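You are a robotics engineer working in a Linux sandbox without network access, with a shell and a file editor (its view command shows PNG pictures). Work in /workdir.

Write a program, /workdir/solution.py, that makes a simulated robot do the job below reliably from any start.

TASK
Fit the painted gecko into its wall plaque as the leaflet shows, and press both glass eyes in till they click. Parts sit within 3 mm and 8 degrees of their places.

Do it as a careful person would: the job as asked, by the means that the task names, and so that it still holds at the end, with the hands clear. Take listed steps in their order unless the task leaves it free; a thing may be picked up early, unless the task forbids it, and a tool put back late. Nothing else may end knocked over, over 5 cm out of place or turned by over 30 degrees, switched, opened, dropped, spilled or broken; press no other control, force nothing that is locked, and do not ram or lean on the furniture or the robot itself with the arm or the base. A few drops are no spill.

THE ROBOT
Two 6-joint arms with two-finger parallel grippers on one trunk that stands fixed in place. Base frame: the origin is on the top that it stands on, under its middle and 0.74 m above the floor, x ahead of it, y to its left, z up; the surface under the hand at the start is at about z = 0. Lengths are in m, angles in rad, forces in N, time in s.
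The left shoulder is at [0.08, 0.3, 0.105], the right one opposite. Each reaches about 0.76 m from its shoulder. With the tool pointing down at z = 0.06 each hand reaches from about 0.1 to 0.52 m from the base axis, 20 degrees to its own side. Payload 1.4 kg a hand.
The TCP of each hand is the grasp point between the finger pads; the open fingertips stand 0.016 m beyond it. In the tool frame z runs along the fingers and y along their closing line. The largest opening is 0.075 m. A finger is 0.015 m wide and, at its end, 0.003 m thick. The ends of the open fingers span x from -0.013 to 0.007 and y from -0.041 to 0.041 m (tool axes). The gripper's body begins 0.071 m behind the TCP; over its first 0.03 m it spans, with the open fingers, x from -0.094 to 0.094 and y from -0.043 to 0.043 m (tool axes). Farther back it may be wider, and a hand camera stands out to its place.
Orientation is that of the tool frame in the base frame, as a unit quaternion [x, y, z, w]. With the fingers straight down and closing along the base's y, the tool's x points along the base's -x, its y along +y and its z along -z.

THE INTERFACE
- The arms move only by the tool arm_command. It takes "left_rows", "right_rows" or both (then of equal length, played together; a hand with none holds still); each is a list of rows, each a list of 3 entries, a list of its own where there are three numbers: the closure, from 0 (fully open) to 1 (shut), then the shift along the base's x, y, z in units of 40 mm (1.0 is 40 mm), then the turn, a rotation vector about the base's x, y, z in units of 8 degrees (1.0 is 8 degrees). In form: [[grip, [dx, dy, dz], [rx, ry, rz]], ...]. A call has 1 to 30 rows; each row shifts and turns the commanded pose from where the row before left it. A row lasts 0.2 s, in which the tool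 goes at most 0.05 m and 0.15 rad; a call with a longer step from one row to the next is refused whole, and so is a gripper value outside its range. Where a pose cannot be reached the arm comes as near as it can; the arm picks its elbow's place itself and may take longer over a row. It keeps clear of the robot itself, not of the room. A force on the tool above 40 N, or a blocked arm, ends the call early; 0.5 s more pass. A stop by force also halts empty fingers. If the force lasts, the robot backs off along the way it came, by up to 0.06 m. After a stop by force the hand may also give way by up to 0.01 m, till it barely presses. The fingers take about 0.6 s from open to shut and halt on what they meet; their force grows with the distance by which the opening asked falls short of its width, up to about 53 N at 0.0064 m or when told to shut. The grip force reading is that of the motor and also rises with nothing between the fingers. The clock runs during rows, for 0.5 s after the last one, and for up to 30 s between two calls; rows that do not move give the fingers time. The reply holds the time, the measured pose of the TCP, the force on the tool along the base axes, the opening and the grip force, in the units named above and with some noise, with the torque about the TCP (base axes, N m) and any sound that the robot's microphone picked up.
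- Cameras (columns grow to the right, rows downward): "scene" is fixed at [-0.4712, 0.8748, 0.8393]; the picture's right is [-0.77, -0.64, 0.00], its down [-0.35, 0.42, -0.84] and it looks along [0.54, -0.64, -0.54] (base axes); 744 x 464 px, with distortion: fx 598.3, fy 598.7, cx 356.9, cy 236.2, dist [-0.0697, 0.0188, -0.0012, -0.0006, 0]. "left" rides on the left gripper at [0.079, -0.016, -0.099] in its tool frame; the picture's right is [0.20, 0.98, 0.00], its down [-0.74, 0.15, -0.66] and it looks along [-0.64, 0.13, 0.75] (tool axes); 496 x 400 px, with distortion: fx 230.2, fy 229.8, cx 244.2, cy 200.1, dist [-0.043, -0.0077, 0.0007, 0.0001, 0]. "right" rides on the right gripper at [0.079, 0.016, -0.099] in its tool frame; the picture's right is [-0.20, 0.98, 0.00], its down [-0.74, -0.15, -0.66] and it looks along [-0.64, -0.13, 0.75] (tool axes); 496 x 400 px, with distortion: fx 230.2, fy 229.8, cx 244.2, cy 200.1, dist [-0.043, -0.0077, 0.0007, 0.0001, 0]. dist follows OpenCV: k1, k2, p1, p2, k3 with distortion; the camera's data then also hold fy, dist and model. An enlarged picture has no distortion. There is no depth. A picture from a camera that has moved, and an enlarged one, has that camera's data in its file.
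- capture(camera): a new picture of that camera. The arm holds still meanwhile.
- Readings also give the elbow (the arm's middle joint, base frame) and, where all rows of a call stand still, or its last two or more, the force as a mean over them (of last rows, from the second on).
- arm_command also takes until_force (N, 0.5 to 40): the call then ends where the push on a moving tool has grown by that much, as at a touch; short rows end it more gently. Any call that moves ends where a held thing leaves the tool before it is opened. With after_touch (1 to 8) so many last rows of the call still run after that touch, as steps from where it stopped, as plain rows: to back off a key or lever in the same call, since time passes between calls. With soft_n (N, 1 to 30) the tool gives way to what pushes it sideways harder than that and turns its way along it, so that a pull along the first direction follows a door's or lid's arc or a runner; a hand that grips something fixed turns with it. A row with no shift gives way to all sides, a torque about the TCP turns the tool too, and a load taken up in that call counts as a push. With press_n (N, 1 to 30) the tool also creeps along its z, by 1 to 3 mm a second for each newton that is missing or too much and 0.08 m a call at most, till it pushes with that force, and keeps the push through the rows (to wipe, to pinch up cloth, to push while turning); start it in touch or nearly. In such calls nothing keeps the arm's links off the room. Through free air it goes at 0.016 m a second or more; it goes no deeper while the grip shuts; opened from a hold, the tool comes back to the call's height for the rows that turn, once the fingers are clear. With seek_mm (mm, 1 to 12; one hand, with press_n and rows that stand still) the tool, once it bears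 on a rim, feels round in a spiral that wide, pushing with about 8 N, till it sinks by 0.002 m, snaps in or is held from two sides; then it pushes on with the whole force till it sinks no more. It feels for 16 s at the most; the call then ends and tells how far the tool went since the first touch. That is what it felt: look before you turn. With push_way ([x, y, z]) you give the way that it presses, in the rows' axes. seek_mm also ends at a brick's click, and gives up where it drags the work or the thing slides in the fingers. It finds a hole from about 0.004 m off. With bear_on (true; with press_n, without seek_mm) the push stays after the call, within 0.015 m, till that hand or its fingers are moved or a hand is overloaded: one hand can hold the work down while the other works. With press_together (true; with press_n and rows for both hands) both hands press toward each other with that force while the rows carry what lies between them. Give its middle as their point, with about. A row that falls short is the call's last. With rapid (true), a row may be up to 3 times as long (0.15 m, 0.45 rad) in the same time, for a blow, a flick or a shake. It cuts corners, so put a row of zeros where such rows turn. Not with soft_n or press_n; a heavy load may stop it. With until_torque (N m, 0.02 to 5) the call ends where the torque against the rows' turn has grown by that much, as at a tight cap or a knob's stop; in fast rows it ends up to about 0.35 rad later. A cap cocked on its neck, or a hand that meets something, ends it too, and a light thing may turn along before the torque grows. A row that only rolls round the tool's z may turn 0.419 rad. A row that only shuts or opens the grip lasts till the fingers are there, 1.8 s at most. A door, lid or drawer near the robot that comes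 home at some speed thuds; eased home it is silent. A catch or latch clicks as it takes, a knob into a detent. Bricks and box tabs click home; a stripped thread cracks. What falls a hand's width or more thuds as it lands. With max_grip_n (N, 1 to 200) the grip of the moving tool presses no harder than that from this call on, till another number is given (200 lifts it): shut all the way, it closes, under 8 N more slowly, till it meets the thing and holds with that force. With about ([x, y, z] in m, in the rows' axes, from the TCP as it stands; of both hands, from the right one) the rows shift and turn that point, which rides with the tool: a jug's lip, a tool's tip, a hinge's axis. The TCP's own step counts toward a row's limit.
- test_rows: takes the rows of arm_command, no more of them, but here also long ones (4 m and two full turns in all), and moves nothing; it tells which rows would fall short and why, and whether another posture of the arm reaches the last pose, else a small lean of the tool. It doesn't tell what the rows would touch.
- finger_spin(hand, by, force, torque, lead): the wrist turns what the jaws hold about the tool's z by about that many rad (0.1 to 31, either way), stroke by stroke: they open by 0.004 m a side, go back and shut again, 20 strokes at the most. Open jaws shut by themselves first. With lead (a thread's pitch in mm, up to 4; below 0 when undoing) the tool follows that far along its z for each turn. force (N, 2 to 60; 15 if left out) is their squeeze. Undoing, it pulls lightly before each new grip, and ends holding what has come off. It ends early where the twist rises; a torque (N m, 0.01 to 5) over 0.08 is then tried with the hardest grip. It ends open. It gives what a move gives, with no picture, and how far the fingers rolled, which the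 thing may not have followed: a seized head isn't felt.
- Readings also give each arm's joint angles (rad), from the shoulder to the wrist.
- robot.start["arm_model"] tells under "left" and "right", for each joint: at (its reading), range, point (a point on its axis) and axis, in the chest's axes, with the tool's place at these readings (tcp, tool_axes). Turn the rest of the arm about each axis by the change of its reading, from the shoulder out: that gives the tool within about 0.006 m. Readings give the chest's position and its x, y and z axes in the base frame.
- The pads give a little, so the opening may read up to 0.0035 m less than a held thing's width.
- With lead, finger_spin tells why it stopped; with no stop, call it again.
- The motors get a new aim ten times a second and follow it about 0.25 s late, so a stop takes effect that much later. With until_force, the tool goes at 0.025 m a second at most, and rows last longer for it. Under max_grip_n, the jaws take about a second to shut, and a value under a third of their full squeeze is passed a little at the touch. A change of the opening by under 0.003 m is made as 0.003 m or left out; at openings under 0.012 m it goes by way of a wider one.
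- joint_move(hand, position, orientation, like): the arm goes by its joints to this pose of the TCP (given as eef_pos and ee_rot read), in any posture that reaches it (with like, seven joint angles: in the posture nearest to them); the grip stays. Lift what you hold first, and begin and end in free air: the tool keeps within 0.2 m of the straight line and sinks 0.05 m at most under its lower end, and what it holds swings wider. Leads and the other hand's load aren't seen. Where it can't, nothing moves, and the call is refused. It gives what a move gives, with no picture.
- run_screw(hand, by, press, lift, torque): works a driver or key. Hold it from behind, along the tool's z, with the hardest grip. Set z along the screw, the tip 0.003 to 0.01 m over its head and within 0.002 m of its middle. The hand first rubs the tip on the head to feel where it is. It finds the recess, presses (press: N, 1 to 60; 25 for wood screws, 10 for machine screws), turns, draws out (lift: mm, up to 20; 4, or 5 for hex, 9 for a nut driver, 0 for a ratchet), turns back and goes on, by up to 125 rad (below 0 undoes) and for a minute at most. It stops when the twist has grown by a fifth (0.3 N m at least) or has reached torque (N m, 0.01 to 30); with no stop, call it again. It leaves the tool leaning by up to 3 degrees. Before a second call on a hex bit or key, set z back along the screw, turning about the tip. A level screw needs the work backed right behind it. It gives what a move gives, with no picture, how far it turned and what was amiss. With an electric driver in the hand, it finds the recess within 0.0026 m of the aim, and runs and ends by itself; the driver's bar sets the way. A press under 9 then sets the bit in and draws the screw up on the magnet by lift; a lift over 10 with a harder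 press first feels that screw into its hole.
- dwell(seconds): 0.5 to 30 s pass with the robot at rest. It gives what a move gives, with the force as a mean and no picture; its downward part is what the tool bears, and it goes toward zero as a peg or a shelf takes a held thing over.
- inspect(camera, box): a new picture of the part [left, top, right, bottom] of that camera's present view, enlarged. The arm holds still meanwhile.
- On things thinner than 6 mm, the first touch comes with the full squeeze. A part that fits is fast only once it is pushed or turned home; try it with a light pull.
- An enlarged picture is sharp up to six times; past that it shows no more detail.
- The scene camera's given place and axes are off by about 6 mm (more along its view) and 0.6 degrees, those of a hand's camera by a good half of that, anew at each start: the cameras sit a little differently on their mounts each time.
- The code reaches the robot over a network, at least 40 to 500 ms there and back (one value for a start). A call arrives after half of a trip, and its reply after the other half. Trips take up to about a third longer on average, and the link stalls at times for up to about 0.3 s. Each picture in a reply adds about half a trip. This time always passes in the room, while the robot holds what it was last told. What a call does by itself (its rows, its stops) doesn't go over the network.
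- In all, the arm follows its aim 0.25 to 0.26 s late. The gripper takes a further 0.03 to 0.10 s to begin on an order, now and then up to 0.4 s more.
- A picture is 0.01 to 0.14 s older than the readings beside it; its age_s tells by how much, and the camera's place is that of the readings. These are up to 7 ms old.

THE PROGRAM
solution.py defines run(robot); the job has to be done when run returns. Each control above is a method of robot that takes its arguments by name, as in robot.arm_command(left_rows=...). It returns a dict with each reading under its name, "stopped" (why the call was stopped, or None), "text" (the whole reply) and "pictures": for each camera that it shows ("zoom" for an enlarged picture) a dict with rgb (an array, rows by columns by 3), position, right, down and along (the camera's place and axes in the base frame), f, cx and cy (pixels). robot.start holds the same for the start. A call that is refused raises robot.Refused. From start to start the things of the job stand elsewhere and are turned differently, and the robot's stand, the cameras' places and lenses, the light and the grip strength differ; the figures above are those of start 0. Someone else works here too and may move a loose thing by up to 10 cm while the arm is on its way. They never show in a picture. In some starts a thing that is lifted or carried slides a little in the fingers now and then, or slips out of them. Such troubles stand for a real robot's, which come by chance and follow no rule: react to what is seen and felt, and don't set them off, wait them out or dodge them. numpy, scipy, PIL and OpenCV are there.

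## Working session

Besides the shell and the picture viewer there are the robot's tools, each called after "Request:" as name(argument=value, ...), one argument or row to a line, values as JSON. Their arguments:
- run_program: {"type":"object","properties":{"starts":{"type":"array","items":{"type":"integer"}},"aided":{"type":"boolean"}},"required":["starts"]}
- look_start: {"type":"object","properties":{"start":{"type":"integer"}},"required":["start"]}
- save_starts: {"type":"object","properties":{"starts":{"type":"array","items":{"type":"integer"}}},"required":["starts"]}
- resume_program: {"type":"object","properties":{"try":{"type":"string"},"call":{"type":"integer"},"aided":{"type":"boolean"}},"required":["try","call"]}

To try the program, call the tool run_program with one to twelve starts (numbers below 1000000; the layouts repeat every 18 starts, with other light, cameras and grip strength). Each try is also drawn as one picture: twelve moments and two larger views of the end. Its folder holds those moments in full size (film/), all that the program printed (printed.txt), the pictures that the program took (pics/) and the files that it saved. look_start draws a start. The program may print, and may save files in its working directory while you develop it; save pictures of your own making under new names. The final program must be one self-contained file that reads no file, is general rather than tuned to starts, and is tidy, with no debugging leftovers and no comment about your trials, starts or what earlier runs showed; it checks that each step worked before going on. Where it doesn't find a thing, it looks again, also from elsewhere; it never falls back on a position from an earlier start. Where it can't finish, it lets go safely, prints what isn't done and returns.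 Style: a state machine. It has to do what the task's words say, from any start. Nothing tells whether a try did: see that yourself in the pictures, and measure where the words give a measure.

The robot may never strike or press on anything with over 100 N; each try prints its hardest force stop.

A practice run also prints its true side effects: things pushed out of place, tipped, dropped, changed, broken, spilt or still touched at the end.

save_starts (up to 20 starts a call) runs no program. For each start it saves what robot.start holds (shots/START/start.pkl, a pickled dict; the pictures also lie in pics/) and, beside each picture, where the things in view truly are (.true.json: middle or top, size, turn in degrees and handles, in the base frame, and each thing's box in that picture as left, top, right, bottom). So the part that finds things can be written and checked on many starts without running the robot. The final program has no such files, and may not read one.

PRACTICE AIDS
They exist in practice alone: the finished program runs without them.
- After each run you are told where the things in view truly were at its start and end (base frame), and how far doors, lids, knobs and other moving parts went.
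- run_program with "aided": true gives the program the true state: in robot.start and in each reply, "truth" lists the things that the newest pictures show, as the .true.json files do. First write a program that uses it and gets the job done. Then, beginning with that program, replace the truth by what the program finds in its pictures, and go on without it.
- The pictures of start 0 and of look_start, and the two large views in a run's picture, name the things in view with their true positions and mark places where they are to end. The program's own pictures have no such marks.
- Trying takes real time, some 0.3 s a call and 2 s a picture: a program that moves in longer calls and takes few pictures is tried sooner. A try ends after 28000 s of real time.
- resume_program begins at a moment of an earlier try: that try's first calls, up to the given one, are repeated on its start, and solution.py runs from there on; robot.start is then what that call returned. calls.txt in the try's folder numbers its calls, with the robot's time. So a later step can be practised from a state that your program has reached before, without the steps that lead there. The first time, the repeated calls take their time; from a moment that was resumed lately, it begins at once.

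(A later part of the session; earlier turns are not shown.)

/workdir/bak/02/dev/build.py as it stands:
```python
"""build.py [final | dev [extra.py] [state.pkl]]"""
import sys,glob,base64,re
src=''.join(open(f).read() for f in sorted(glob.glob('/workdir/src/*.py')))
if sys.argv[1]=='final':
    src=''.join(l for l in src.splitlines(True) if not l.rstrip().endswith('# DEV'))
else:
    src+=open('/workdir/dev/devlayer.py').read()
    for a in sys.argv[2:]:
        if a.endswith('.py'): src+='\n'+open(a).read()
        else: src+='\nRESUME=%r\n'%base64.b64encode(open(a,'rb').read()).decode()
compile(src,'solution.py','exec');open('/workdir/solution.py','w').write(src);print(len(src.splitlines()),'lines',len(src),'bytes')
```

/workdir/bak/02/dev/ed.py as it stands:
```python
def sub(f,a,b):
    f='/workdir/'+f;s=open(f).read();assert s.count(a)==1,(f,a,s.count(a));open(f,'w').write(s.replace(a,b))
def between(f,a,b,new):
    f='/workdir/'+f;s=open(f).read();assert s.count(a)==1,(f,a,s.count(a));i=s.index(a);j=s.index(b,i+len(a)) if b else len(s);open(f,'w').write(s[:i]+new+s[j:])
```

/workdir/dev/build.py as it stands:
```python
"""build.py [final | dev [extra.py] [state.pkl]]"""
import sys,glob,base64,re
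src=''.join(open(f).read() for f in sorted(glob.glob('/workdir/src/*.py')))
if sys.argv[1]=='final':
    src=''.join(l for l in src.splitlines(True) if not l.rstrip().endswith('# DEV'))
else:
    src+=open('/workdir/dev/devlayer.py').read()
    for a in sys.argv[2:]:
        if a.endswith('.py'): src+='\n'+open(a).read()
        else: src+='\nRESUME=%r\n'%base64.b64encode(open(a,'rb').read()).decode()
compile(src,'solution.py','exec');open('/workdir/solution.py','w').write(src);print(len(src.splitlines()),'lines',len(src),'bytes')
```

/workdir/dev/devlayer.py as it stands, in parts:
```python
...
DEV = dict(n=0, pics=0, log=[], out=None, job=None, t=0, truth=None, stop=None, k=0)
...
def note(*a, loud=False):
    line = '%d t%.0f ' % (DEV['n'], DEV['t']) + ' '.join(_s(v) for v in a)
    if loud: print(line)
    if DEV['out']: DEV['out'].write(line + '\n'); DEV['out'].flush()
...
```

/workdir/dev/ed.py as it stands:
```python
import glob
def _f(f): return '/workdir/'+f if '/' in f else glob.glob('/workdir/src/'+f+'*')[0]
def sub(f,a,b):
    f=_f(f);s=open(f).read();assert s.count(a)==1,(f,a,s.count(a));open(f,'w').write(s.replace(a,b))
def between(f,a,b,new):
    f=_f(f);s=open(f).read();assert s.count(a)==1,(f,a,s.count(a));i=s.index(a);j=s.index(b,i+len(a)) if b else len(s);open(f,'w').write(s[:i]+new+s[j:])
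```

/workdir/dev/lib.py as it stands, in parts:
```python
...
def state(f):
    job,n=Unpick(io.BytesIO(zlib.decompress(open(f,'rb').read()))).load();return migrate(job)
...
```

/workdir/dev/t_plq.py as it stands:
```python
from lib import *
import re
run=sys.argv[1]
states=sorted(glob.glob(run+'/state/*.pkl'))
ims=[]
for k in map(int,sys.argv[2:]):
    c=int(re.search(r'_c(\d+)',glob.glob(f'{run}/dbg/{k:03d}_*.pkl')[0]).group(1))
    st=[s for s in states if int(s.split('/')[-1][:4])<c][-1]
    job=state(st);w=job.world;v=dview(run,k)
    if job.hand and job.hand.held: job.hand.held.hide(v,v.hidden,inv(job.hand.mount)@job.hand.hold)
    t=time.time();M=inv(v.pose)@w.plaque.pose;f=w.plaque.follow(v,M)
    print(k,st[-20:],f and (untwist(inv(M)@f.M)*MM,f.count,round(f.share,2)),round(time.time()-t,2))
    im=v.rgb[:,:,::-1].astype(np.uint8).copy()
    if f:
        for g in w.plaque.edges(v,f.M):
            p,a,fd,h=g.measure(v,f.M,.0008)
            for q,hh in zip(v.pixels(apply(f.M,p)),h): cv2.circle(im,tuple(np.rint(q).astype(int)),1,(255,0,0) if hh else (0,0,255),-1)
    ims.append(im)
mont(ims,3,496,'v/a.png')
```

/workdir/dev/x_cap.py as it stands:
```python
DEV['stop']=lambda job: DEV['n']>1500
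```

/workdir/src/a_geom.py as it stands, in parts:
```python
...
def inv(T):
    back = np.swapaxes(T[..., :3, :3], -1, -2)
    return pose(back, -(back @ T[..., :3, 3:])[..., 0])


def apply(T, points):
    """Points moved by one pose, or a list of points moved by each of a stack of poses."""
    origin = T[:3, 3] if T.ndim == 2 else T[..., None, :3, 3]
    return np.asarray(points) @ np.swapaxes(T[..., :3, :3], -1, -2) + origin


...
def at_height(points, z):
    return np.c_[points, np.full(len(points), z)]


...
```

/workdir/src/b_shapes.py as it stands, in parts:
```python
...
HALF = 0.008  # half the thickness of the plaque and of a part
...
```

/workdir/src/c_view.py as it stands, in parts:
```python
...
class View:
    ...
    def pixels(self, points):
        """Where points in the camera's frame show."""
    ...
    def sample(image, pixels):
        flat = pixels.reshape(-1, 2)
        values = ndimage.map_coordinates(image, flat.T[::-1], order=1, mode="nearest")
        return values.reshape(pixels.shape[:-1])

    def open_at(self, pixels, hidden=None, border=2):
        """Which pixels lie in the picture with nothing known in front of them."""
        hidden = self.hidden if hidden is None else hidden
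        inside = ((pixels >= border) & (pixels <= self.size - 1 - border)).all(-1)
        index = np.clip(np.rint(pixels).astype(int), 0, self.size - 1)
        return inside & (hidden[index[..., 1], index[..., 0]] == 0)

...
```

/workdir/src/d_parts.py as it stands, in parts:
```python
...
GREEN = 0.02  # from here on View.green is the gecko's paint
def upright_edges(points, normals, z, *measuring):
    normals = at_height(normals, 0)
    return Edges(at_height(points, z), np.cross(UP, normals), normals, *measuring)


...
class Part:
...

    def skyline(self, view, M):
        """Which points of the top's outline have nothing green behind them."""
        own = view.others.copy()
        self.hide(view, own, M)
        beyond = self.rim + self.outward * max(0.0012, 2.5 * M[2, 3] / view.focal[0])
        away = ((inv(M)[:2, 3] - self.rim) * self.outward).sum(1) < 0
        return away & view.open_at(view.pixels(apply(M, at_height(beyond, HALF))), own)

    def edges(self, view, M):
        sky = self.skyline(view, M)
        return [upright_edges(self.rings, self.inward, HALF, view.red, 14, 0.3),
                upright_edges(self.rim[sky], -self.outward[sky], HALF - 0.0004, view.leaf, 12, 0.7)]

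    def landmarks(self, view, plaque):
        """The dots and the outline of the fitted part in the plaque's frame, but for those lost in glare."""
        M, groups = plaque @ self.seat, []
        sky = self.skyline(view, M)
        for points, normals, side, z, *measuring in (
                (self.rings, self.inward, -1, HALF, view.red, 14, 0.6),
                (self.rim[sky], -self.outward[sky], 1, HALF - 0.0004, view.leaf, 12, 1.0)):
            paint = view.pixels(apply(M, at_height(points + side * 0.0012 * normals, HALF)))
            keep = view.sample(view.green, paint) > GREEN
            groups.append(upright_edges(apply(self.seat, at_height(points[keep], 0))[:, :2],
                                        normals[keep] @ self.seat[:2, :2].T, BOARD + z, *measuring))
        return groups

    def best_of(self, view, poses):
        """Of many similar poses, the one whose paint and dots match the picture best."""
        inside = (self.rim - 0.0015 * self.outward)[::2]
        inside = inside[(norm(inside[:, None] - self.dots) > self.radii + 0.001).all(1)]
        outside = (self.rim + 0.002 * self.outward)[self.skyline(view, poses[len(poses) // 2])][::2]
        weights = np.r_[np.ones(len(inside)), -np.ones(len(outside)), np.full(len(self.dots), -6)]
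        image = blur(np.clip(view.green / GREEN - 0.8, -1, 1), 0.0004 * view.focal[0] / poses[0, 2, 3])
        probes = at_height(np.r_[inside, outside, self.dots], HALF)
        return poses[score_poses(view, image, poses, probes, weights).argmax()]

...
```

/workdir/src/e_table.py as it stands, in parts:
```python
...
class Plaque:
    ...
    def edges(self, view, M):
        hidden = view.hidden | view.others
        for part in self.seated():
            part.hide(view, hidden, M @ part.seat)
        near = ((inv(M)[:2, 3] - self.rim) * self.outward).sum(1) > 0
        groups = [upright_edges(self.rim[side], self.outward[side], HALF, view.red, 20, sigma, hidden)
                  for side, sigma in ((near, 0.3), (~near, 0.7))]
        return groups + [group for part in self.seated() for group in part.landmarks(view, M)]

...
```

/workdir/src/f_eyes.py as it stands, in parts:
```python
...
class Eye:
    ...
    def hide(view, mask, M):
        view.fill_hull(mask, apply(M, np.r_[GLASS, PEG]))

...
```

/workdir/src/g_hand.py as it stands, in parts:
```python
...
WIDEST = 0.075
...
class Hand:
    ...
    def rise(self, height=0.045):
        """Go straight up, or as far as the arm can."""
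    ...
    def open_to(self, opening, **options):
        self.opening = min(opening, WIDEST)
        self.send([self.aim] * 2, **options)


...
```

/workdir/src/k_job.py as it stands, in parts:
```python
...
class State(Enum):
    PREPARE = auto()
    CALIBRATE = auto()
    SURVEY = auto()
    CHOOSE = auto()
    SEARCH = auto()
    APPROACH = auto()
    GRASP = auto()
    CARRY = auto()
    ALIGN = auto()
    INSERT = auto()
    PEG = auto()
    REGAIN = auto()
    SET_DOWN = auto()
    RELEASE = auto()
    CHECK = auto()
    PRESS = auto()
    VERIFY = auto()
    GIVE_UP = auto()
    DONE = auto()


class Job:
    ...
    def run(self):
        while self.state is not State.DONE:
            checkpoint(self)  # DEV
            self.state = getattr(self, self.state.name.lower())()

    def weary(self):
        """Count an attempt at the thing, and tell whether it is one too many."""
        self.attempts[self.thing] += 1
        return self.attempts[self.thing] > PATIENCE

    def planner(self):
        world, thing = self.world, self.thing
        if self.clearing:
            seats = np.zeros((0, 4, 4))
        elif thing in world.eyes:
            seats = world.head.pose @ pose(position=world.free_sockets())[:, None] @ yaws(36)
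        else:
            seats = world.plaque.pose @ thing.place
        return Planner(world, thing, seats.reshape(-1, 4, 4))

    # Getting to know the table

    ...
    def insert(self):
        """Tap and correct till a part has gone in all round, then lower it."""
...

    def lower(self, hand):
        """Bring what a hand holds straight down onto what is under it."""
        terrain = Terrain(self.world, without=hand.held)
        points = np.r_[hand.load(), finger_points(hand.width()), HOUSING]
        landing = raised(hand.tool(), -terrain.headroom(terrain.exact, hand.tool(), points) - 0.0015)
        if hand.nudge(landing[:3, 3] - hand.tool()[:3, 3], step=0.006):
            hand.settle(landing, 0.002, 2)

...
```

View /workdir/v/a.png

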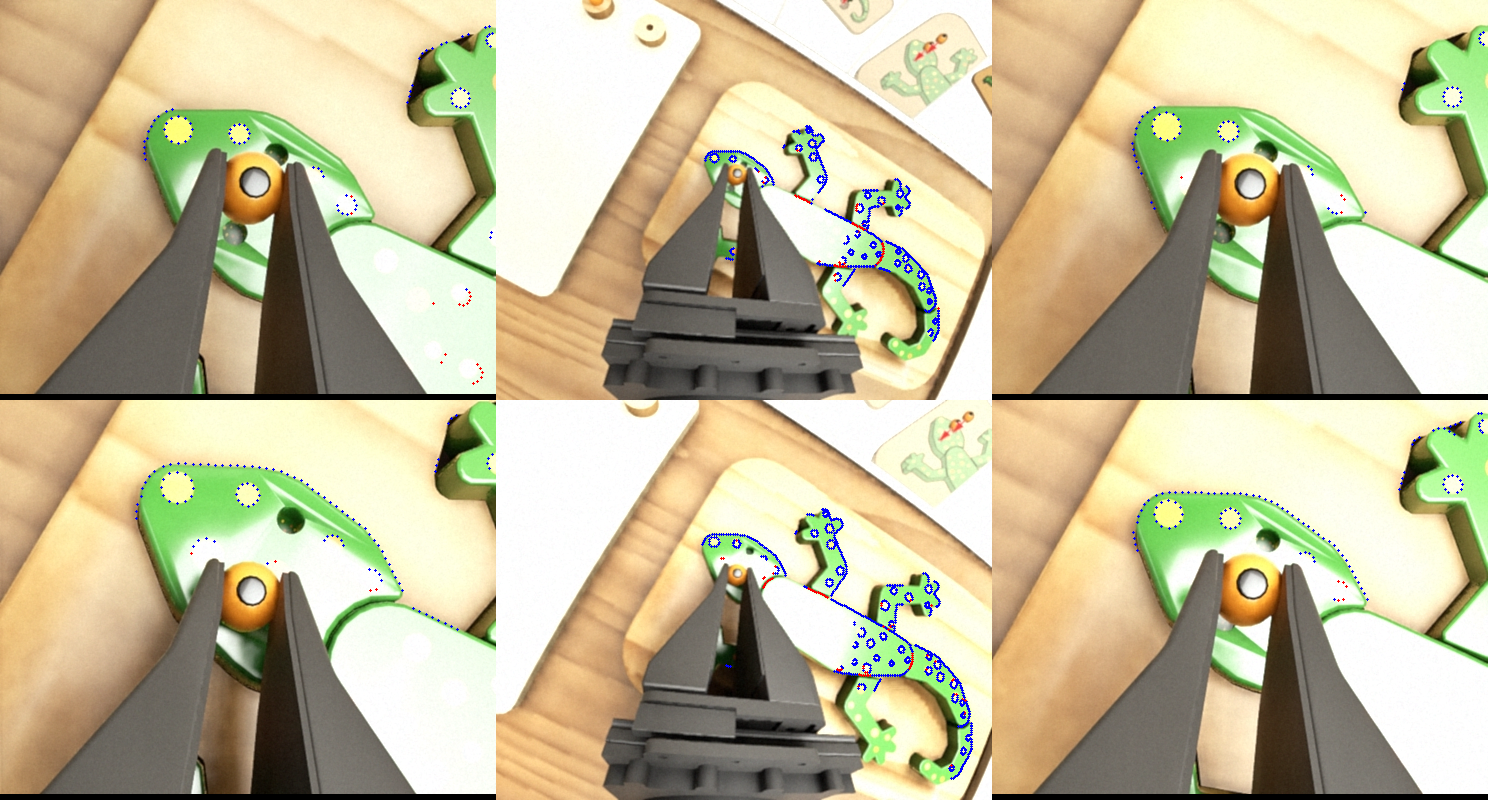

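```bash
cd /workdir; python3 - <<'E'
import sys; sys.path.insert(0,'dev')
from ed import *
between('d_parts','''    def skyline(self, view, M):''','''    def landmarks(''','''    def skyline(self, view, M, paint):
        """Which points of the top's outline have nothing green behind them."""
        beyond = self.rim + self.outward * max(0.0012, 2.5 * M[2, 3] / view.focal[0])
        away = ((inv(M)[:2, 3] - self.rim) * self.outward).sum(1) < 0
        return away & view.open_at(view.pixels(apply(M, at_height(beyond, HALF))), paint)

    def own_skyline(self, view, M):
        paint = view.others.copy()
        self.hide(view, paint, M)
        return self.skyline(view, M, paint)

    def edges(self, view, M):
        sky = self.own_skyline(view, M)
        return [upright_edges(self.rings, self.inward, HALF, view.red, 14, 0.3),
                upright_edges(self.rim[sky], -self.outward[sky], HALF - 0.0004, view.leaf, 12, 0.7)]

''')
sub('d_parts','def landmarks(self, view, plaque):','def landmarks(self, view, plaque, paint):')
sub('d_parts','''        sky = self.skyline(view, M)
        for points''','''        sky = self.skyline(view, M, paint)
        for points''')
sub('d_parts','''            paint = view.pixels(apply(M, at_height(points + side * 0.0012 * normals, HALF)))
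            keep = view.sample(view.green, paint) > GREEN''','''            beside = view.pixels(apply(M, at_height(points + side * 0.0012 * normals, HALF)))
            keep = view.sample(view.green, beside) > GREEN''')
sub('d_parts','[self.skyline(view, poses[len(poses) // 2])]','[self.own_skyline(view, poses[len(poses) // 2])]')
sub('e_table','part.landmarks(view, M)]','part.landmarks(view, M, hidden)]')
sub('k_job','''            self.state = getattr(self, self.state.name.lower())()
''','''            try:
                self.state = getattr(self, self.state.name.lower())()
            except Exception as error:
                note(traceback.format_exc()[-700:], loud=True)  # DEV
                print(f"{self.state.name} failed: {error!r}")
                self.state = self.fallback()

    def fallback(self):
        """The state to go on from when one has broken down."""
        if self.state is State.GIVE_UP:
            return State.DONE
        self.attempts[self.state] += 1
        if self.attempts[self.state] > 3:
            return State.GIVE_UP
        if self.hand is None:
            return self.state
        return State.REGAIN if self.hand.held else State.RETREAT
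''')
sub('k_job','''    REGAIN = auto()
''','''    REGAIN = auto()
    RETREAT = auto()
''')
sub('k_job','''    def lower(self, hand):''','''    def retreat(self):
        self.hand.open_to(WIDEST)
        self.hand.rise()
        return State.CHOOSE

    def lower(self, hand):''')
E
python3 dev/t_plq.py runs/019_start0 108 109 113 117 118 121; python3 dev/build.py dev dev/x_cap.py
```

```text
108 state/0370_ALIGN.pkl (array([-0.553, -2.249,  1.977,  0.557, -0.467,  0.101]), 101, np.float64(0.79)) 0.15
109 state/0370_ALIGN.pkl (array([-1.004, -1.224, -0.696,  1.297,  0.577,  0.512]), 685, np.float64(0.79)) 0.2
113 state/0380_ALIGN.pkl (array([ 0.104, -2.993,  2.014,  0.642, -0.503, -0.438]), 69, np.float64(0.91)) 0.13
117 0/state/0386_PEG.pkl (array([-0.778, -1.869,  1.502,  0.189, -0.709, -1.102]), 111, np.float64(0.96)) 0.13
118 0/state/0386_PEG.pkl (array([-0.699, -0.218, -0.678,  1.009,  0.449, -0.187]), 756, np.float64(0.73)) 0.21
121 state/0396_ALIGN.pkl (array([-1.413, -0.429,  1.3  ,  0.548, -0.355, -0.509]), 118, np.float64(0.95)) 0.14
2587 lines 128885 bytes
```

Request:
run_program(
  starts=[7,8,9,10,11,12],
  aided=true,
)

```text
start 7: the program ran to its end; ended at 670 s after 571 calls; force stops 0; side effects: none; picture: runs/020_start7/film.png
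truly, at the start (base frame, m): gecko plaque middle [0.378, 0.05, 0.008], turned -88.0 degrees; gecko body middle [0.432, 0.435, 0.018], turned -138.0 degrees; gecko head middle [0.515, -0.339, 0.008], turned -51.0 degrees; thick tail piece middle [0.203, -0.185, 0.012], turned 131.0 degrees; curled tail piece middle [0.22, 0.151, 0.008], turned 20.0 degrees; right front leg middle [0.351, -0.338, 0.018], turned -26.0 degrees; left front leg middle [0.385, 0.304, 0.018], turned -105.0 degrees; right hind leg middle [0.522, 0.31, 0.008], turned 125.0 degrees; left hind leg middle [0.353, -0.206, 0.018], turned -60.0 degrees; glass eye middle [0.46, 0.325, 0.021], turned -90.0 degrees; glass eye middle [0.278, 0.493, 0.006], turned -150.0 degrees; left gecko board middle [0.36, 0.345, 0.009], turned -90.0 degrees; right gecko board middle [0.36, -0.245, 0.005], turned -90.0 degrees; gecko leaflet middle [0.626, 0.035, 0.133], turned -87.0 degrees
truly, at the end (base frame, m): gecko plaque middle [0.379, 0.05, 0.008], turned -88.0 degrees; gecko body middle [0.376, 0.081, 0.018], turned -87.0 degrees; gecko head middle [0.381, 0.162, 0.018], turned -88.0 degrees; thick tail piece middle [0.385, -0.015, 0.018], turned -87.0 degrees; curled tail piece middle [0.346, -0.048, 0.018], turned -87.0 degrees; right front leg middle [0.421, 0.119, 0.018], turned -88.0 degrees; left front leg middle [0.333, 0.135, 0.018], turned -87.0 degrees; right hind leg middle [0.428, 0.042, 0.018], turned -88.0 degrees; left hind leg middle [0.338, 0.029, 0.018], turned -87.0 degrees; glass eye middle [0.371, 0.161, 0.029], turned -163.0 degrees; left gecko board middle [0.359, 0.345, 0.009], turned -90.0 degrees; right gecko board middle [0.36, -0.245, 0.005], turned -90.0 degrees
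499 t593 HEARD [heard: snap]
553 t654 HEARD [heard: snap]
The gecko is in its plaque and both eyes are pressed home.
571 t670 end: calls 571 pics 165 real 895 attempts [2 2 1 1 1 2 1 2 2 3]

start 8: the program ran to its end; ended at 2036 s after 1332 calls; force stops 0; side effects: none; picture: runs/020_start8/film.png
truly, at the start (base frame, m): gecko plaque middle [0.351, 0.058, 0.008], turned -90.0 degrees; gecko body middle [0.466, 0.415, 0.018], turned -16.0 degrees; gecko head middle [0.44, -0.151, 0.018], turned -44.0 degrees; thick tail piece middle [0.211, -0.153, 0.015], turned 64.0 degrees; curled tail piece middle [0.241, 0.488, 0.008], turned -22.0 degrees; right front leg middle [0.445, -0.328, 0.018], turned -52.0 degrees; left front leg middle [0.385, 0.304, 0.018], turned -105.0 degrees; right hind leg middle [0.19, 0.234, 0.008], turned 11.0 degrees; left hind leg middle [0.353, -0.206, 0.018], turned -60.0 degrees; glass eye middle [0.46, 0.325, 0.021], turned -90.0 degrees; glass eye middle [0.348, 0.133, 0.016], turned 4.0 degrees; left gecko board middle [0.36, 0.345, 0.009], turned -90.0 degrees; right gecko board middle [0.36, -0.245, 0.005], turned -90.0 degrees; gecko leaflet middle [0.61, 0.043, 0.133], turned -91.0 degrees
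truly, at the end (base frame, m): gecko plaque middle [0.351, 0.058, 0.008], turned -90.0 degrees; gecko body middle [0.35, 0.087, 0.018], turned -90.0 degrees; gecko head middle [0.358, 0.169, 0.018], turned -90.0 degrees; thick tail piece middle [0.211, -0.153, 0.015], turned 64.0 degrees; curled tail piece middle [0.241, 0.488, 0.008], turned -22.0 degrees; right front leg middle [0.445, -0.328, 0.018], turned -52.0 degrees; left front leg middle [0.385, 0.304, 0.018], turned -105.0 degrees; right hind leg middle [0.19, 0.234, 0.008], turned 11.0 degrees; left hind leg middle [0.353, -0.206, 0.018], turned -60.0 degrees; glass eye middle [0.46, 0.325, 0.021], turned -90.0 degrees; glass eye middle [0.226, 0.054, 0.006], turned -88.0 degrees; left gecko board middle [0.36, 0.345, 0.009], turned -90.0 degrees; right gecko board middle [0.36, -0.245, 0.005], turned -90.0 degrees
Stopped. Not fitted: thick tail, curled tail, left front leg, right front leg, left hind leg, right hind leg, eye, eye
1332 t2036 end: calls 1332 pics 498 real 2023 attempts [1 1 15 0 0 0 0 0 0 1]

start 9: the program ran to its end; ended at 179 s after 145 calls; force stops 0; side effects: none; picture: runs/020_start9/film.png
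truly, at the start (base frame, m): gecko plaque middle [0.329, -0.064, 0.008], turned -88.0 degrees; gecko body middle [0.461, 0.309, 0.013], turned -87.0 degrees; gecko head middle [0.468, -0.394, 0.012], turned -150.0 degrees; thick tail piece middle [0.178, -0.206, 0.008], turned 82.0 degrees; curled tail piece middle [0.322, 0.384, 0.008], turned 37.0 degrees; right front leg middle [0.392, -0.487, 0.008], turned 63.0 degrees; left front leg middle [0.335, 0.204, 0.018], turned -105.0 degrees; right hind leg middle [0.146, 0.141, 0.008], turned 88.0 degrees; left hind leg middle [0.303, -0.306, 0.018], turned -60.0 degrees; glass eye middle [0.41, 0.225, 0.021], turned -90.0 degrees; glass eye middle [0.454, 0.1, 0.006], turned -77.0 degrees; left gecko board middle [0.31, 0.245, 0.009], turned -90.0 degrees; right gecko board middle [0.31, -0.345, 0.005], turned -90.0 degrees; gecko leaflet middle [0.564, -0.063, 0.133], turned -89.0 degrees
truly, at the end (base frame, m): gecko plaque middle [0.329, -0.064, 0.008], turned -88.0 degrees; gecko body middle [0.461, 0.309, 0.013], turned -87.0 degrees; gecko head middle [0.468, -0.394, 0.012], turned -150.0 degrees; thick tail piece middle [0.178, -0.206, 0.008], turned 82.0 degrees; curled tail piece middle [0.322, 0.384, 0.008], turned 37.0 degrees; right front leg middle [0.392, -0.487, 0.008], turned 63.0 degrees; left front leg middle [0.335, 0.204, 0.018], turned -105.0 degrees; left hind leg middle [0.303, -0.306, 0.018], turned -60.0 degrees; glass eye middle [0.41, 0.225, 0.021], turned -90.0 degrees; glass eye middle [0.454, 0.1, 0.006], turned -77.0 degrees; right gecko board middle [0.31, -0.345, 0.005], turned -90.0 degrees; left gecko board middle [0.31, 0.245, 0.009], turned -90.0 degrees
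Stopped. Not fitted: body, head, thick tail, curled tail, left front leg, right front leg, left hind leg, right hind leg, eye, eye
145 t179 end: calls 145 pics 74 real 196 attempts [15 0 0 0 0 0 0 0 0 0]

start 10: the program ran to its end; ended at 2240 s after 1588 calls; force stops 0; side effects: none; picture: runs/020_start10/film.png
truly, at the start (base frame, m): gecko plaque middle [0.378, 0.103, 0.008], turned -87.0 degrees; gecko body middle [0.326, 0.518, 0.015], turned 129.0 degrees; gecko head middle [0.489, -0.258, 0.018], turned -154.0 degrees; thick tail piece middle [0.231, -0.243, 0.018], turned -124.0 degrees; curled tail piece middle [0.305, 0.339, 0.018], turned -76.0 degrees; right front leg middle [0.222, -0.116, 0.016], turned -116.0 degrees; left front leg middle [0.385, 0.354, 0.018], turned -105.0 degrees; right hind leg middle [0.191, 0.226, 0.008], turned 78.0 degrees; left hind leg middle [0.353, -0.156, 0.018], turned -60.0 degrees; left gecko board middle [0.36, 0.395, 0.009], turned -90.0 degrees; right gecko board middle [0.36, -0.195, 0.005], turned -90.0 degrees; gecko leaflet middle [0.627, 0.128, 0.133], turned -89.0 degrees
truly, at the end (base frame, m): gecko plaque middle [0.378, 0.103, 0.008], turned -87.0 degrees; gecko body middle [0.374, 0.133, 0.018], turned -87.0 degrees; gecko head middle [0.378, 0.215, 0.018], turned -86.0 degrees; thick tail piece middle [0.385, 0.037, 0.018], turned -87.0 degrees; curled tail piece middle [0.347, 0.003, 0.018], turned -87.0 degrees; right front leg middle [0.42, 0.173, 0.018], turned -87.0 degrees; left front leg middle [0.331, 0.187, 0.018], turned -87.0 degrees; right hind leg middle [0.427, 0.095, 0.018], turned -87.0 degrees; left hind leg middle [0.339, 0.081, 0.018],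 turned -86.0 degrees; glass eye middle [0.46, 0.375, 0.021], turned -90.0 degrees; glass eye middle [0.133, 0.212, 0.006], turned -139.0 degrees; left gecko board middle [0.36, 0.395, 0.009], turned -90.0 degrees
1588 t1898 end: calls 1588 pics 184 real 3684 attempts [1 2 1 1 1 1 1 2 7 0]

start 11: the program ran to its end; ended at 637 s after 555 calls; force stops 0; side effects: none; picture: runs/020_start11/film.png
truly, at the start (base frame, m): gecko plaque middle [0.377, 0.042, 0.008], turned -92.0 degrees; gecko body middle [0.443, 0.434, 0.018], turned -45.0 degrees; gecko head middle [0.244, -0.269, 0.018], turned 93.0 degrees; thick tail piece middle [0.251, -0.343, 0.018], turned 5.0 degrees; curled tail piece middle [0.553, 0.349, 0.008], turned -26.0 degrees; right front leg middle [0.511, -0.274, 0.013], turned -72.0 degrees; left front leg middle [0.385, 0.304, 0.018], turned -105.0 degrees; right hind leg middle [0.262, 0.431, 0.018], turned -63.0 degrees; left hind leg middle [0.353, -0.206, 0.018], turned -60.0 degrees; glass eye middle [0.46, 0.325, 0.021], turned -90.0 degrees; glass eye middle [0.481, 0.584, 0.006], turned -43.0 degrees; left gecko board middle [0.36, 0.345, 0.009], turned -90.0 degrees; right gecko board middle [0.36, -0.245, 0.005], turned -90.0 degrees; gecko leaflet middle [0.637, 0.043, 0.133], turned -90.0 degrees
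truly, at the end (base frame, m): gecko plaque middle [0.377, 0.042, 0.008], turned -92.0 degrees; gecko body middle [0.376, 0.073, 0.018], turned -92.0 degrees; gecko head middle [0.387, 0.153, 0.018], turned -93.0 degrees; thick tail piece middle [0.378, -0.023, 0.018], turned -91.0 degrees; curled tail piece middle [0.337, -0.053, 0.018], turned -92.0 degrees; right front leg middle [0.425, 0.108, 0.018], turned -92.0 degrees; left front leg middle [0.338, 0.13, 0.018], turned -92.0 degrees; right hind leg middle [0.425, 0.03, 0.018], turned -92.0 degrees; left hind leg middle [0.336, 0.023, 0.018], turned -92.0 degrees; glass eye middle [0.399, 0.152, 0.029], turned -126.0 degrees; glass eye middle [0.378, 0.153, 0.029], turned -150.0 degrees; left gecko board middle [0.36, 0.345, 0.009], turned -90.0 degrees
489 t569 HEARD [heard: snap]
534 t620 HEARD [heard: snap]
The gecko is in its plaque and both eyes are pressed home.
555 t637 end: calls 555 pics 189 real 834 attempts [1 2 2 1 1 2 1 1 5 2]

start 12: the program ran to its end; ended at 531 s after 449 calls; force stops 0; side effects: none; picture: runs/020_start12/film.png
truly, at the start (base frame, m): gecko plaque middle [0.375, 0.037, 0.008], turned -89.0 degrees; gecko body middle [0.409, 0.44, 0.018], turned -16.0 degrees; gecko head middle [0.197, -0.089, 0.008], turned 71.0 degrees; thick tail piece middle [0.242, -0.188, 0.018], turned -63.0 degrees; curled tail piece middle [0.222, 0.13, 0.008], turned 115.0 degrees; right front leg middle [0.455, -0.391, 0.008], turned 14.0 degrees; left front leg middle [0.355, 0.302, 0.018], turned -112.0 degrees; right hind leg middle [0.256, 0.48, 0.014], turned -145.0 degrees; left hind leg middle [0.353, -0.206, 0.018], turned -60.0 degrees; glass eye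 middle [0.432, 0.314, 0.021], turned -97.0 degrees; glass eye middle [0.276, 0.312, 0.016], turned 86.0 degrees; right gecko board middle [0.36, -0.245, 0.005], turned -90.0 degrees; left gecko board middle [0.335, 0.345, 0.009], turned -97.0 degrees; gecko leaflet middle [0.625, 0.04, 0.133], turned -88.0 degrees
truly, at the end (base frame, m): gecko plaque middle [0.375, 0.037, 0.008], turned -89.0 degrees; gecko body middle [0.373, 0.068, 0.018], turned -90.0 degrees; gecko head middle [0.38, 0.149, 0.018], turned -89.0 degrees; thick tail piece middle [0.379, -0.029, 0.018], turned -89.0 degrees; curled tail piece middle [0.339, -0.061, 0.018], turned -89.0 degrees; right front leg middle [0.421, 0.106, 0.018], turned -89.0 degrees; left front leg middle [0.332, 0.124, 0.018], turned -90.0 degrees; right hind leg middle [0.424, 0.027, 0.018], turned -90.0 degrees; left hind leg middle [0.334, 0.017, 0.018], turned -89.0 degrees; glass eye middle [0.392, 0.149, 0.029], turned 60.0 degrees; glass eye middle [0.371, 0.149, 0.029], turned -171.0 degrees; left gecko board middle [0.335, 0.346, 0.009], turned -97.0 degrees; right gecko board middle [0.36, -0.245, 0.005], turned -90.0 degrees
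320 t372 TAPS left hind leg right 6
391 t462 HEARD [heard: snap]
434 t516 HEARD [heard: snap]
The gecko is in its plaque and both eyes are pressed home.
449 t531 end: calls 449 pics 142 real 726 attempts [1 1 1 1 1 2 1 1 2 2]
```

```bash
cd /workdir; for s in 8 9 10; do echo "#### $s"; grep -E "furniture|known" runs/020_start$s/log.txt | cut -c1-170; done; echo; grep -E "== |plan|saw" runs/020_start9/log.txt | awk '$1>85' | head -14 | cut -c1-140; echo; grep -v "  saw.*plaque" runs/020_start8/log.txt | awk '$1>205' | head -50 | cut -c1-140
```

```text
#### 8
221 t332 furniture [0.5130 0.0550 0.0000] [[348.00 349.00 -90.00] [357.00 -242.00 -90.00]] plaque [0.3458 0.0613 0.0080] -89.3567
221 t332   known body [0.4533 0.4221 0.0180] 0
221 t332   known head [0.4354 -0.1464 0.0173] 0
221 t332   known thick tail [0.2069 -0.1503 0.0148] 90
221 t332   known curled tail [0.2265 0.4907 0.0088] 0
221 t332   known left front leg [0.3745 0.3094 0.0182] 0
221 t332   known right front leg [0.4435 -0.3231 0.0179] 0
221 t332   known left hind leg [0.3485 -0.2032 0.0181] 0
221 t332   known right hind leg [0.1810 0.2355 0.0084] 0
221 t332   known eye [0.4489 0.3318 0.0180] 0
221 t332   known eye [0.3341 0.1334 0.0218] 88
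#### 9
85 t109 furniture [0.4710 -0.0770 0.0000] [[315.00 235.00 -90.00] [300.00 -353.00 -90.00]] plaque [0.3266 -0.0724 0.0080] -89.2293
85 t109   known body [0.4667 0.2998 0.0133] 16
85 t109   known head [0.4574 -0.4065 0.0110] 13
85 t109   known thick tail [0.1712 -0.2108 0.0082] 0
85 t109   known curled tail [0.3290 0.3772 0.0087] 0
85 t109   known left front leg [0.3387 0.1978 0.0181] 0
85 t109   known right front leg [0.3777 -0.4969 0.0085] 0
85 t109   known left hind leg [0.2929 -0.3147 0.0183] 0
85 t109   known right hind leg [0.1485 0.1379 0.0078] 0
85 t109   known eye [0.4136 0.2170 0.0180] 0
85 t109   known eye [0.6481 -0.3537 0.0388] 88
#### 10
144 t134 furniture [0.5520 0.1210 0.0000] [[372.00 -197.00 -90.00] [375.00 391.00 -90.00]] plaque [0.3926 0.1001 0.0080] -87.1585
144 t134   known body [0.3455 0.5110 0.0130] 9
144 t134   known head [0.4999 -0.2608 0.0178] 0
144 t134   known thick tail [0.2393 -0.2444 0.0203] 0
144 t134   known curled tail [0.3250 0.3373 0.0130] 0
144 t134   known left front leg [0.3999 0.3534 0.0188] 0
144 t134   known right front leg [0.2327 -0.1169 0.0168] 16
144 t134   known left hind leg [0.3658 -0.1592 0.0178] 0
144 t134   known right hind leg [0.2057 0.2252 0.0085] 0
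144 t134   known eye [0.1450 0.2108 0.0059] 88
144 t134   known eye [0.4767 0.3737 0.0181] 0

91 t127   saw 038 body [1.00 1.00]  [0.4671 0.2970 0.0126] yaw -88.3 tilt 16.2 [276 92]
91 t127 == CHOOSE body
91 t127 == APPROACH body
91 t127 plan body None
91 t127 == SEARCH body
95 t130   saw 039 body [1.00 1.00]  [0.4676 0.2957 0.0131] yaw -88.4 tilt 16.2 [276 92]
95 t130 == CHOOSE body
95 t130 == APPROACH body
95 t130 plan body None
95 t130 == SEARCH body
99 t134   saw 040 body [1.00 1.00]  [0.4680 0.2957 0.0134] yaw -88.5 tilt 16.0 [276 92]
99 t134 == CHOOSE body
99 t134 == APPROACH body
99 t134 plan body None

207 t308 go left [0.1400 0.6200 0.1500] 1
209 t314 go right [0.1682 -0.1824 0.1417] 1
214 t319 go right [0.2222 -0.2511 0.0962] 1
218 t324 go right [0.1517 -0.1302 0.1417] 3
221 t332   saw 031 thick tail [1.00 0.81]  [0.2069 -0.1503 0.0148] yaw 80.3 tilt 89.9 [96 63]
221 t332 furniture [0.5130 0.0550 0.0000] [[348.00 349.00 -90.00] [357.00 -242.00 -90.00]] plaque [0.3458 0.0613 0.0080] -89.3567
221 t332   known body [0.4533 0.4221 0.0180] 0
221 t332   known head [0.4354 -0.1464 0.0173] 0
221 t332   known thick tail [0.2069 -0.1503 0.0148] 90
221 t332   known curled tail [0.2265 0.4907 0.0088] 0
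221 t332   known left front leg [0.3745 0.3094 0.0182] 0
221 t332   known right front leg [0.4435 -0.3231 0.0179] 0
221 t332   known left hind leg [0.3485 -0.2032 0.0181] 0
221 t332   known right hind leg [0.1810 0.2355 0.0084] 0
221 t332   known eye [0.4489 0.3318 0.0180] 0
221 t332   known eye [0.3341 0.1334 0.0218] 88
221 t332 == CHOOSE 
221 t332 == APPROACH eye
221 t332 plan eye left stop(0.22,0.06) c11.8 lean-0 w12 gap7
222 t332 go right [0.1400 -0.6200 0.1500] 1
224 t339 go left [0.3044 0.1307 0.0778] 1
226 t344   saw 032 eye [1.00 1.00] z 0.0160 miss -2.4 [0.3363 0.1366 0.0243] yaw 8.2 tilt 89.6 [51 13 7]
226 t344 plan eye left stop(0.22,0.06) c12.5 lean-36 w12 gap7
227 t344 go left [0.3128 0.1352 0.0730] 1
229 t347   saw 033 eye [0.98 1.00] z 0.0168 miss -2.8 [0.3398 0.1371 0.0184] yaw -2.3 tilt 91.8 [62 27 0]
229 t347 plan eye left stop(0.22,0.06) c12.3 lean-36 w12 gap7
229 t347 == GRASP eye
231 t350   saw 034 eye [0.81 1.00] z 0.0165 miss -1.4 [0.3424 0.1394 0.0156] yaw -4.9 tilt 86.5 [68 28 0]
231 t350 correction [0.71 1.44 -0.19 -0.20 0.00 -0.28]
234 t356 ground [1.97 -0.73 -0.87] [-1.10 -1.70 5.50]
234 t356 at pick [1.97 -0.73 -0.91] [-0.99 -0.92 1.84 0.37 -0.68 0.28]
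235 t358 width 0.0109 0.0120
237 t359   saw 035 eye [0.61 1.00]  [0.3380 0.1411 0.0516] yaw 4.7 tilt 86.8 [28 26 0]
237 t359 hold change [-0.37 0.00 0.07 -0.02 -0.01 -0.00]
237 t359 == CARRY eye
237 t359 onward left stop(0.22,0.06) c11.5 lean0 w12 gap0
238 t359 go left [0.2129 0.0600 0.0575] 1
239 t362 == SET_DOWN eye
240 t362   saw 036 eye [0.57 1.00]  [0.2210 0.0550 0.0479] yaw 0.2 tilt 88.1 [28 25 0]
240 t362 hold change [-0.06 -0.13 -0.00 -0.60 0.04 -0.00]
243 t368 == RELEASE eye
247 t375 == CHECK eye
248 t375   saw 037 eye [1.00 1.00] z 0.0058 miss 0.1 [0.2220 0.0568 0.0057] yaw -0.0 tilt 88.5 [66 27 0]
248 t375 == CHOOSE eye
248 t375 == APPROACH body
248 t375 plan body left final c0.4 lean-12 w44 gap7
249 t375 go left [0.4293 0.4280 0.0796] 1
251 t380 calibrate before 0.6314 after 0.6281
251 t380   saw 038 body [1.00 1.00]  [0.4541 0.4236 0.0183] yaw -14.6 tilt 0.3 [276 127]
251 t380 plan body left final c0.3 lean-12 w44 gap7
```

```bash
cd /workdir; grep -v "  saw.*plaque" runs/020_start10/log.txt | awk '$1>395' | grep -v " go " | head -40 | cut -c1-140;  grep " go " runs/020_start10/log.txt | awk '$1>430' | head -12; cat src/h_room.py
```

```text
397 t432 == RELEASE right hind leg
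401 t437 == CHECK right hind leg
402 t437 calibrate before 0.5998 after 0.5998
402 t437   saw 148 right hind leg [1.00 1.00]  [0.2398 0.2201 0.0080] yaw 19.6 tilt 0.5 [72 59]
402 t437 == CHOOSE right hind leg
402 t437 == APPROACH right hind leg
402 t437 plan right hind leg left final c0.9 lean-12 w14 gap7
405 t444 calibrate before 0.5912 after 0.5912
405 t444   saw 149 right hind leg [1.00 0.96]  [0.2390 0.2212 0.0080] yaw 19.9 tilt 0.3 [72 57]
405 t444 plan right hind leg left final c0.7 lean-12 w14 gap7
405 t444 == GRASP right hind leg
407 t446 calibrate before 0.5839 after 0.5834
407 t446   saw 150 right hind leg [1.00 1.00]  [0.2389 0.2211 0.0076] yaw 19.8 tilt 0.3 [72 50]
407 t446 correction [0.19 -0.00 0.36 0.03 0.00 0.12]
412 t452 at pick [-1.31 0.61 -0.96] [0.57 1.39 0.87 -0.23 0.09 0.06]
413 t453 width 0.0129 0.0139
415 t454   saw 151 right hind leg [1.00 1.00]  [0.2378 0.2200 0.0496] yaw 19.6 tilt 0.8 [51 21]
415 t454 hold change [-0.76 -0.48 0.12 0.19 0.07 -0.15]
415 t454 == CARRY right hind leg
415 t454 onward left final c0.6 lean0 w14 gap0
417 t458 == ALIGN right hind leg
418 t458   saw 152 right hind leg [1.00 1.00]  [0.4378 0.0956 0.0594] yaw -86.0 tilt 0.1 [50 21]
418 t458 hold change [0.13 0.08 -0.21 0.08 -0.03 0.11]
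418 t458 offset [-3.65 -3.49 40.39 -0.68 0.18 0.96] F [-3.90 2.70 -1.90] lag [3.67 -2.25 -1.63]
420 t460   saw 153 right hind leg [1.00 1.00]  [0.4476 0.0898 0.0372] yaw -87.5 tilt 0.9 [50 20]
420 t460 hold change [-0.13 -0.08 0.09 0.01 0.15 0.05]
420 t460 offset [4.25 4.97 17.49 -0.04 0.13 -0.84] F [6.20 -3.40 1.40] lag [0.6783 0.6879 -0.4075]
421 t462 == INSERT right hind leg
422 t462   saw 154 right hind leg [1.00 1.00]  [0.4451 0.0944 0.0276] yaw -86.6 tilt 0.7 [49 19]
422 t462 hold change [0.09 0.08 -0.04 0.10 -0.07 -0.01]
422 t462 offset [-0.04 2.68 7.70 -0.29 0.26 -0.07] F [6.20 -4.20 -0.20] lag [1.20 0.57 0.96]
424 t464   saw 155 right hind leg [1.00 1.00]  [0.4420 0.0942 0.0216] yaw -86.6 tilt 1.0 [49 20]
424 t464 hold change [-0.10 -0.06 0.08 -0.03 0.07 0.03]
424 t464 offset [0.40 -0.30 1.69 -0.66 -0.22 -0.24] F [-1.20 -0.10 0.10] lag [1.55 0.63 1.51]
425 t466 TAPS right hind leg left 1
425 t466 == RELEASE right hind leg
429 t471 == CHECK right hind leg
430 t471   saw 156 right hind leg [1.00 0.98]  [0.4422 0.0935 0.0186] yaw -87.0 tilt 0.2 [72 58]
430 t471 SEAT raw right hind leg [0.47 -0.46 -1.44 -1.54 -0.04 -0.42]
430 t471 SEAT right hind leg [-0.40 -1.04 0.00 -1.54 -0.04 -0.42] -0.0101
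434 t471 go left [0.1388 0.2049 0.0621] None
438 t471 go left [0.1306 0.1973 0.0618] None
442 t471 go left [0.1327 0.1992 0.0621] None
446 t471 go left [0.1674 0.2317 0.0634] None
450 t471 go left [0.1291 0.1959 0.0619] None
454 t471 go left [0.1675 0.2317 0.0630] None
458 t471 go left [0.1668 0.2311 0.0619] None
462 t471 go left [0.1285 0.1953 0.0630] None
463 t471 go left [0.1400 0.6200 0.1500] 1
468 t486 go right [0.1285 0.1953 0.0634] None
472 t486 go left [0.1285 0.1953 0.0634] None
476 t486 go right [0.1294 0.1962 0.0630] None


# --------------------------------------------------------------------------------------
# The room above the table, and ways through it
# --------------------------------------------------------------------------------------

MAP_CORNER, MAP_SIZE, MAP_CELL = np.array([-0.3, -0.95]), np.array([1200, 1900]), 0.001
FIXTURES = [(rectangle(0.06, 0.6) + (0.03, 0), 0.12), (0.05 * circle(16), 1.0),  # the robot's own
            (0.055 * circle(16) + (0.06, 0.3), 0.17), (0.055 * circle(16) + (0.06, -0.3), 0.17)]
HOVER = 0.045  # how far over a thing's place a hand arrives and leaves


class Terrain:
    """Maps of heights: the ground, and what is on it, exactly and with a safety margin."""

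    def __init__(self, world, without=None):
        self.exact = np.zeros(MAP_SIZE[::-1], np.float32)
        for board in world.boards:
            self.block(board, BOARD_OUTLINE, BOARD)
        if world.plaque.pose is not None:
            self.block(world.plaque.pose, PLAQUE_OUTLINE, 2 * HALF)
            self.block(world.plaque.pose, RECESS, BOARD)
        self.ground = self.exact.copy()
        for point in world.holders:
            self.block(pose(position=point), HOLDER_RADIUS * circle(16), HOLDER_TOP)
        for point in world.suspects:
            self.block(pose(position=point), 0.03 * circle(16), 0.035)
        for thing in world.things():
            rides_along = without is world.head and thing in world.eyes and thing.seat is not None
            if thing is not without and thing.pose is not None and not rides_along:
                cloud = apply(thing.pose, thing.cloud)
                np.maximum.at(self.exact, self.cells(cloud), cloud[:, 2])
        if world.leaflet is not None:
            for z in np.arange(0, LEAFLET_HEIGHT, 0.005):
                depth = LEAFLET_DEPTH - z * LEAFLET_LEAN
                outline = rectangle(depth, LEAFLET_WIDTH + 0.02) + (LEAFLET_DEPTH - depth / 2, 0)
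                self.block(world.leaflet, outline, z + 0.005)
        self.loose = cv2.dilate(self.exact, np.ones((23, 23), np.uint8))  # all but the robot's own body
        for outline, height in FIXTURES:
            self.block(pose(), outline, height)
        self.wide = cv2.dilate(self.exact, np.ones((23, 23), np.uint8))
        self.exact = cv2.dilate(self.exact, np.ones((3, 3), np.uint8))

    def block(self, T, outline, height):
        corners = (apply(T, at_height(outline, 0))[:, :2] - MAP_CORNER) / MAP_CELL
        cv2.fillPoly(self.exact, [np.rint(corners).astype(np.int32)], float(height))

    @staticmethod
    def cells(points):
        index = np.clip((points[..., :2] - MAP_CORNER) / MAP_CELL + 0.5, 0, MAP_SIZE - 1).astype(np.int32)
        return index[..., 1], index[..., 0]

    def headroom(self, heights, tools, points):
        """How far points that ride with the tool stay over a map, for each of the tool's poses."""
        placed = apply(tools, points)
        return (placed[..., 2] - heights[self.cells(placed)]).min(-1)

    def routes(self, hand, goal):
        """Yield lists of joint angles to sweep through so that hand and load keep clear."""
        points = np.r_[finger_points(hand.width())[::3], HOUSING, hand.load()]
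        start, shares = hand.joints(), np.linspace(0, 1, 50)

        def clear(first, last):
            tools = hand.true_pose(np.linspace(first, last, len(shares)))
            for heights in (self.loose, self.wide):
                room = self.headroom(heights, tools, points)
                needed = np.full(len(shares), 0.015)
                if first is start:
                    needed = np.minimum(needed, room[0] - 0.002 + 0.05 * shares)
                if last is goal:
                    needed = np.minimum(needed, room[-1] - 0.002 + 0.05 * shares[::-1])
                if (room < needed).any():
                    return False
            return True

        if clear(start, goal):
            yield [goal]
        random = np.random.default_rng(0)
        vias = np.linspace(start, goal, 300) + random.normal(0, 1, (300, 6)) * random.uniform(0.05, 0.5, (300, 1))
        vias = vias[hand.leeway(hand.true_pose(vias)) > 0.03]
        vias = vias[((vias > JOINT_LOW) & (vias < JOINT_HIGH)).all(1)]
        vias = vias[np.argsort(norm(vias - (start + goal) / 2))]
        outward = [via for via in vias if clear(start, via)]
        inward = [via for via in vias if clear(via, goal)]
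        while outward and inward:
            pairs = sorted(itertools.product(outward[:25], inward[:25]), key=lambda pair: norm(pair[0] - pair[1]))
            yield from itertools.islice(([first, last, goal] for first, last in pairs if clear(first, last)), 1)
            outward, inward = outward[10:], inward[10:]

    def viewpoints(self, hand, point, distance, room=0.02):
        """The tool's poses from which its camera sees a point aslant, over the fingers."""
        axes = (yaws(24)[:, None, :3, :3] @ DOWN @ rot_y(np.array([0, -12, -24, -36]) * DEG)).reshape(-1, 3, 3)
        spot = hand.mount[:3, 3] + distance * unit(np.array([-0.47, 0, 1]))
        tools = pose(axes, point - axes @ spot)
        points = np.r_[finger_points(WIDEST)[::3], HOUSING]
        margins = at_height(room * circle(8), 0)[:, None]
        clear = self.headroom(self.wide, shifted(tools, margins), points).min(0) > room
        return tools[clear & (hand.leeway(tools) > 0.06)]


def spread_out(hand, tools, count):
    """Of the tool's poses the nearest to the present one, then those that differ most."""
    joints = hand.joints_for(tools)
    chosen = [norm(joints - hand.joints()).argmin()] if len(tools) else []
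    while len(chosen) < min(count, len(tools)):
        chosen.append(norm(joints[:, None] - joints[chosen]).min(1).argmax())
    return list(tools[chosen])
```

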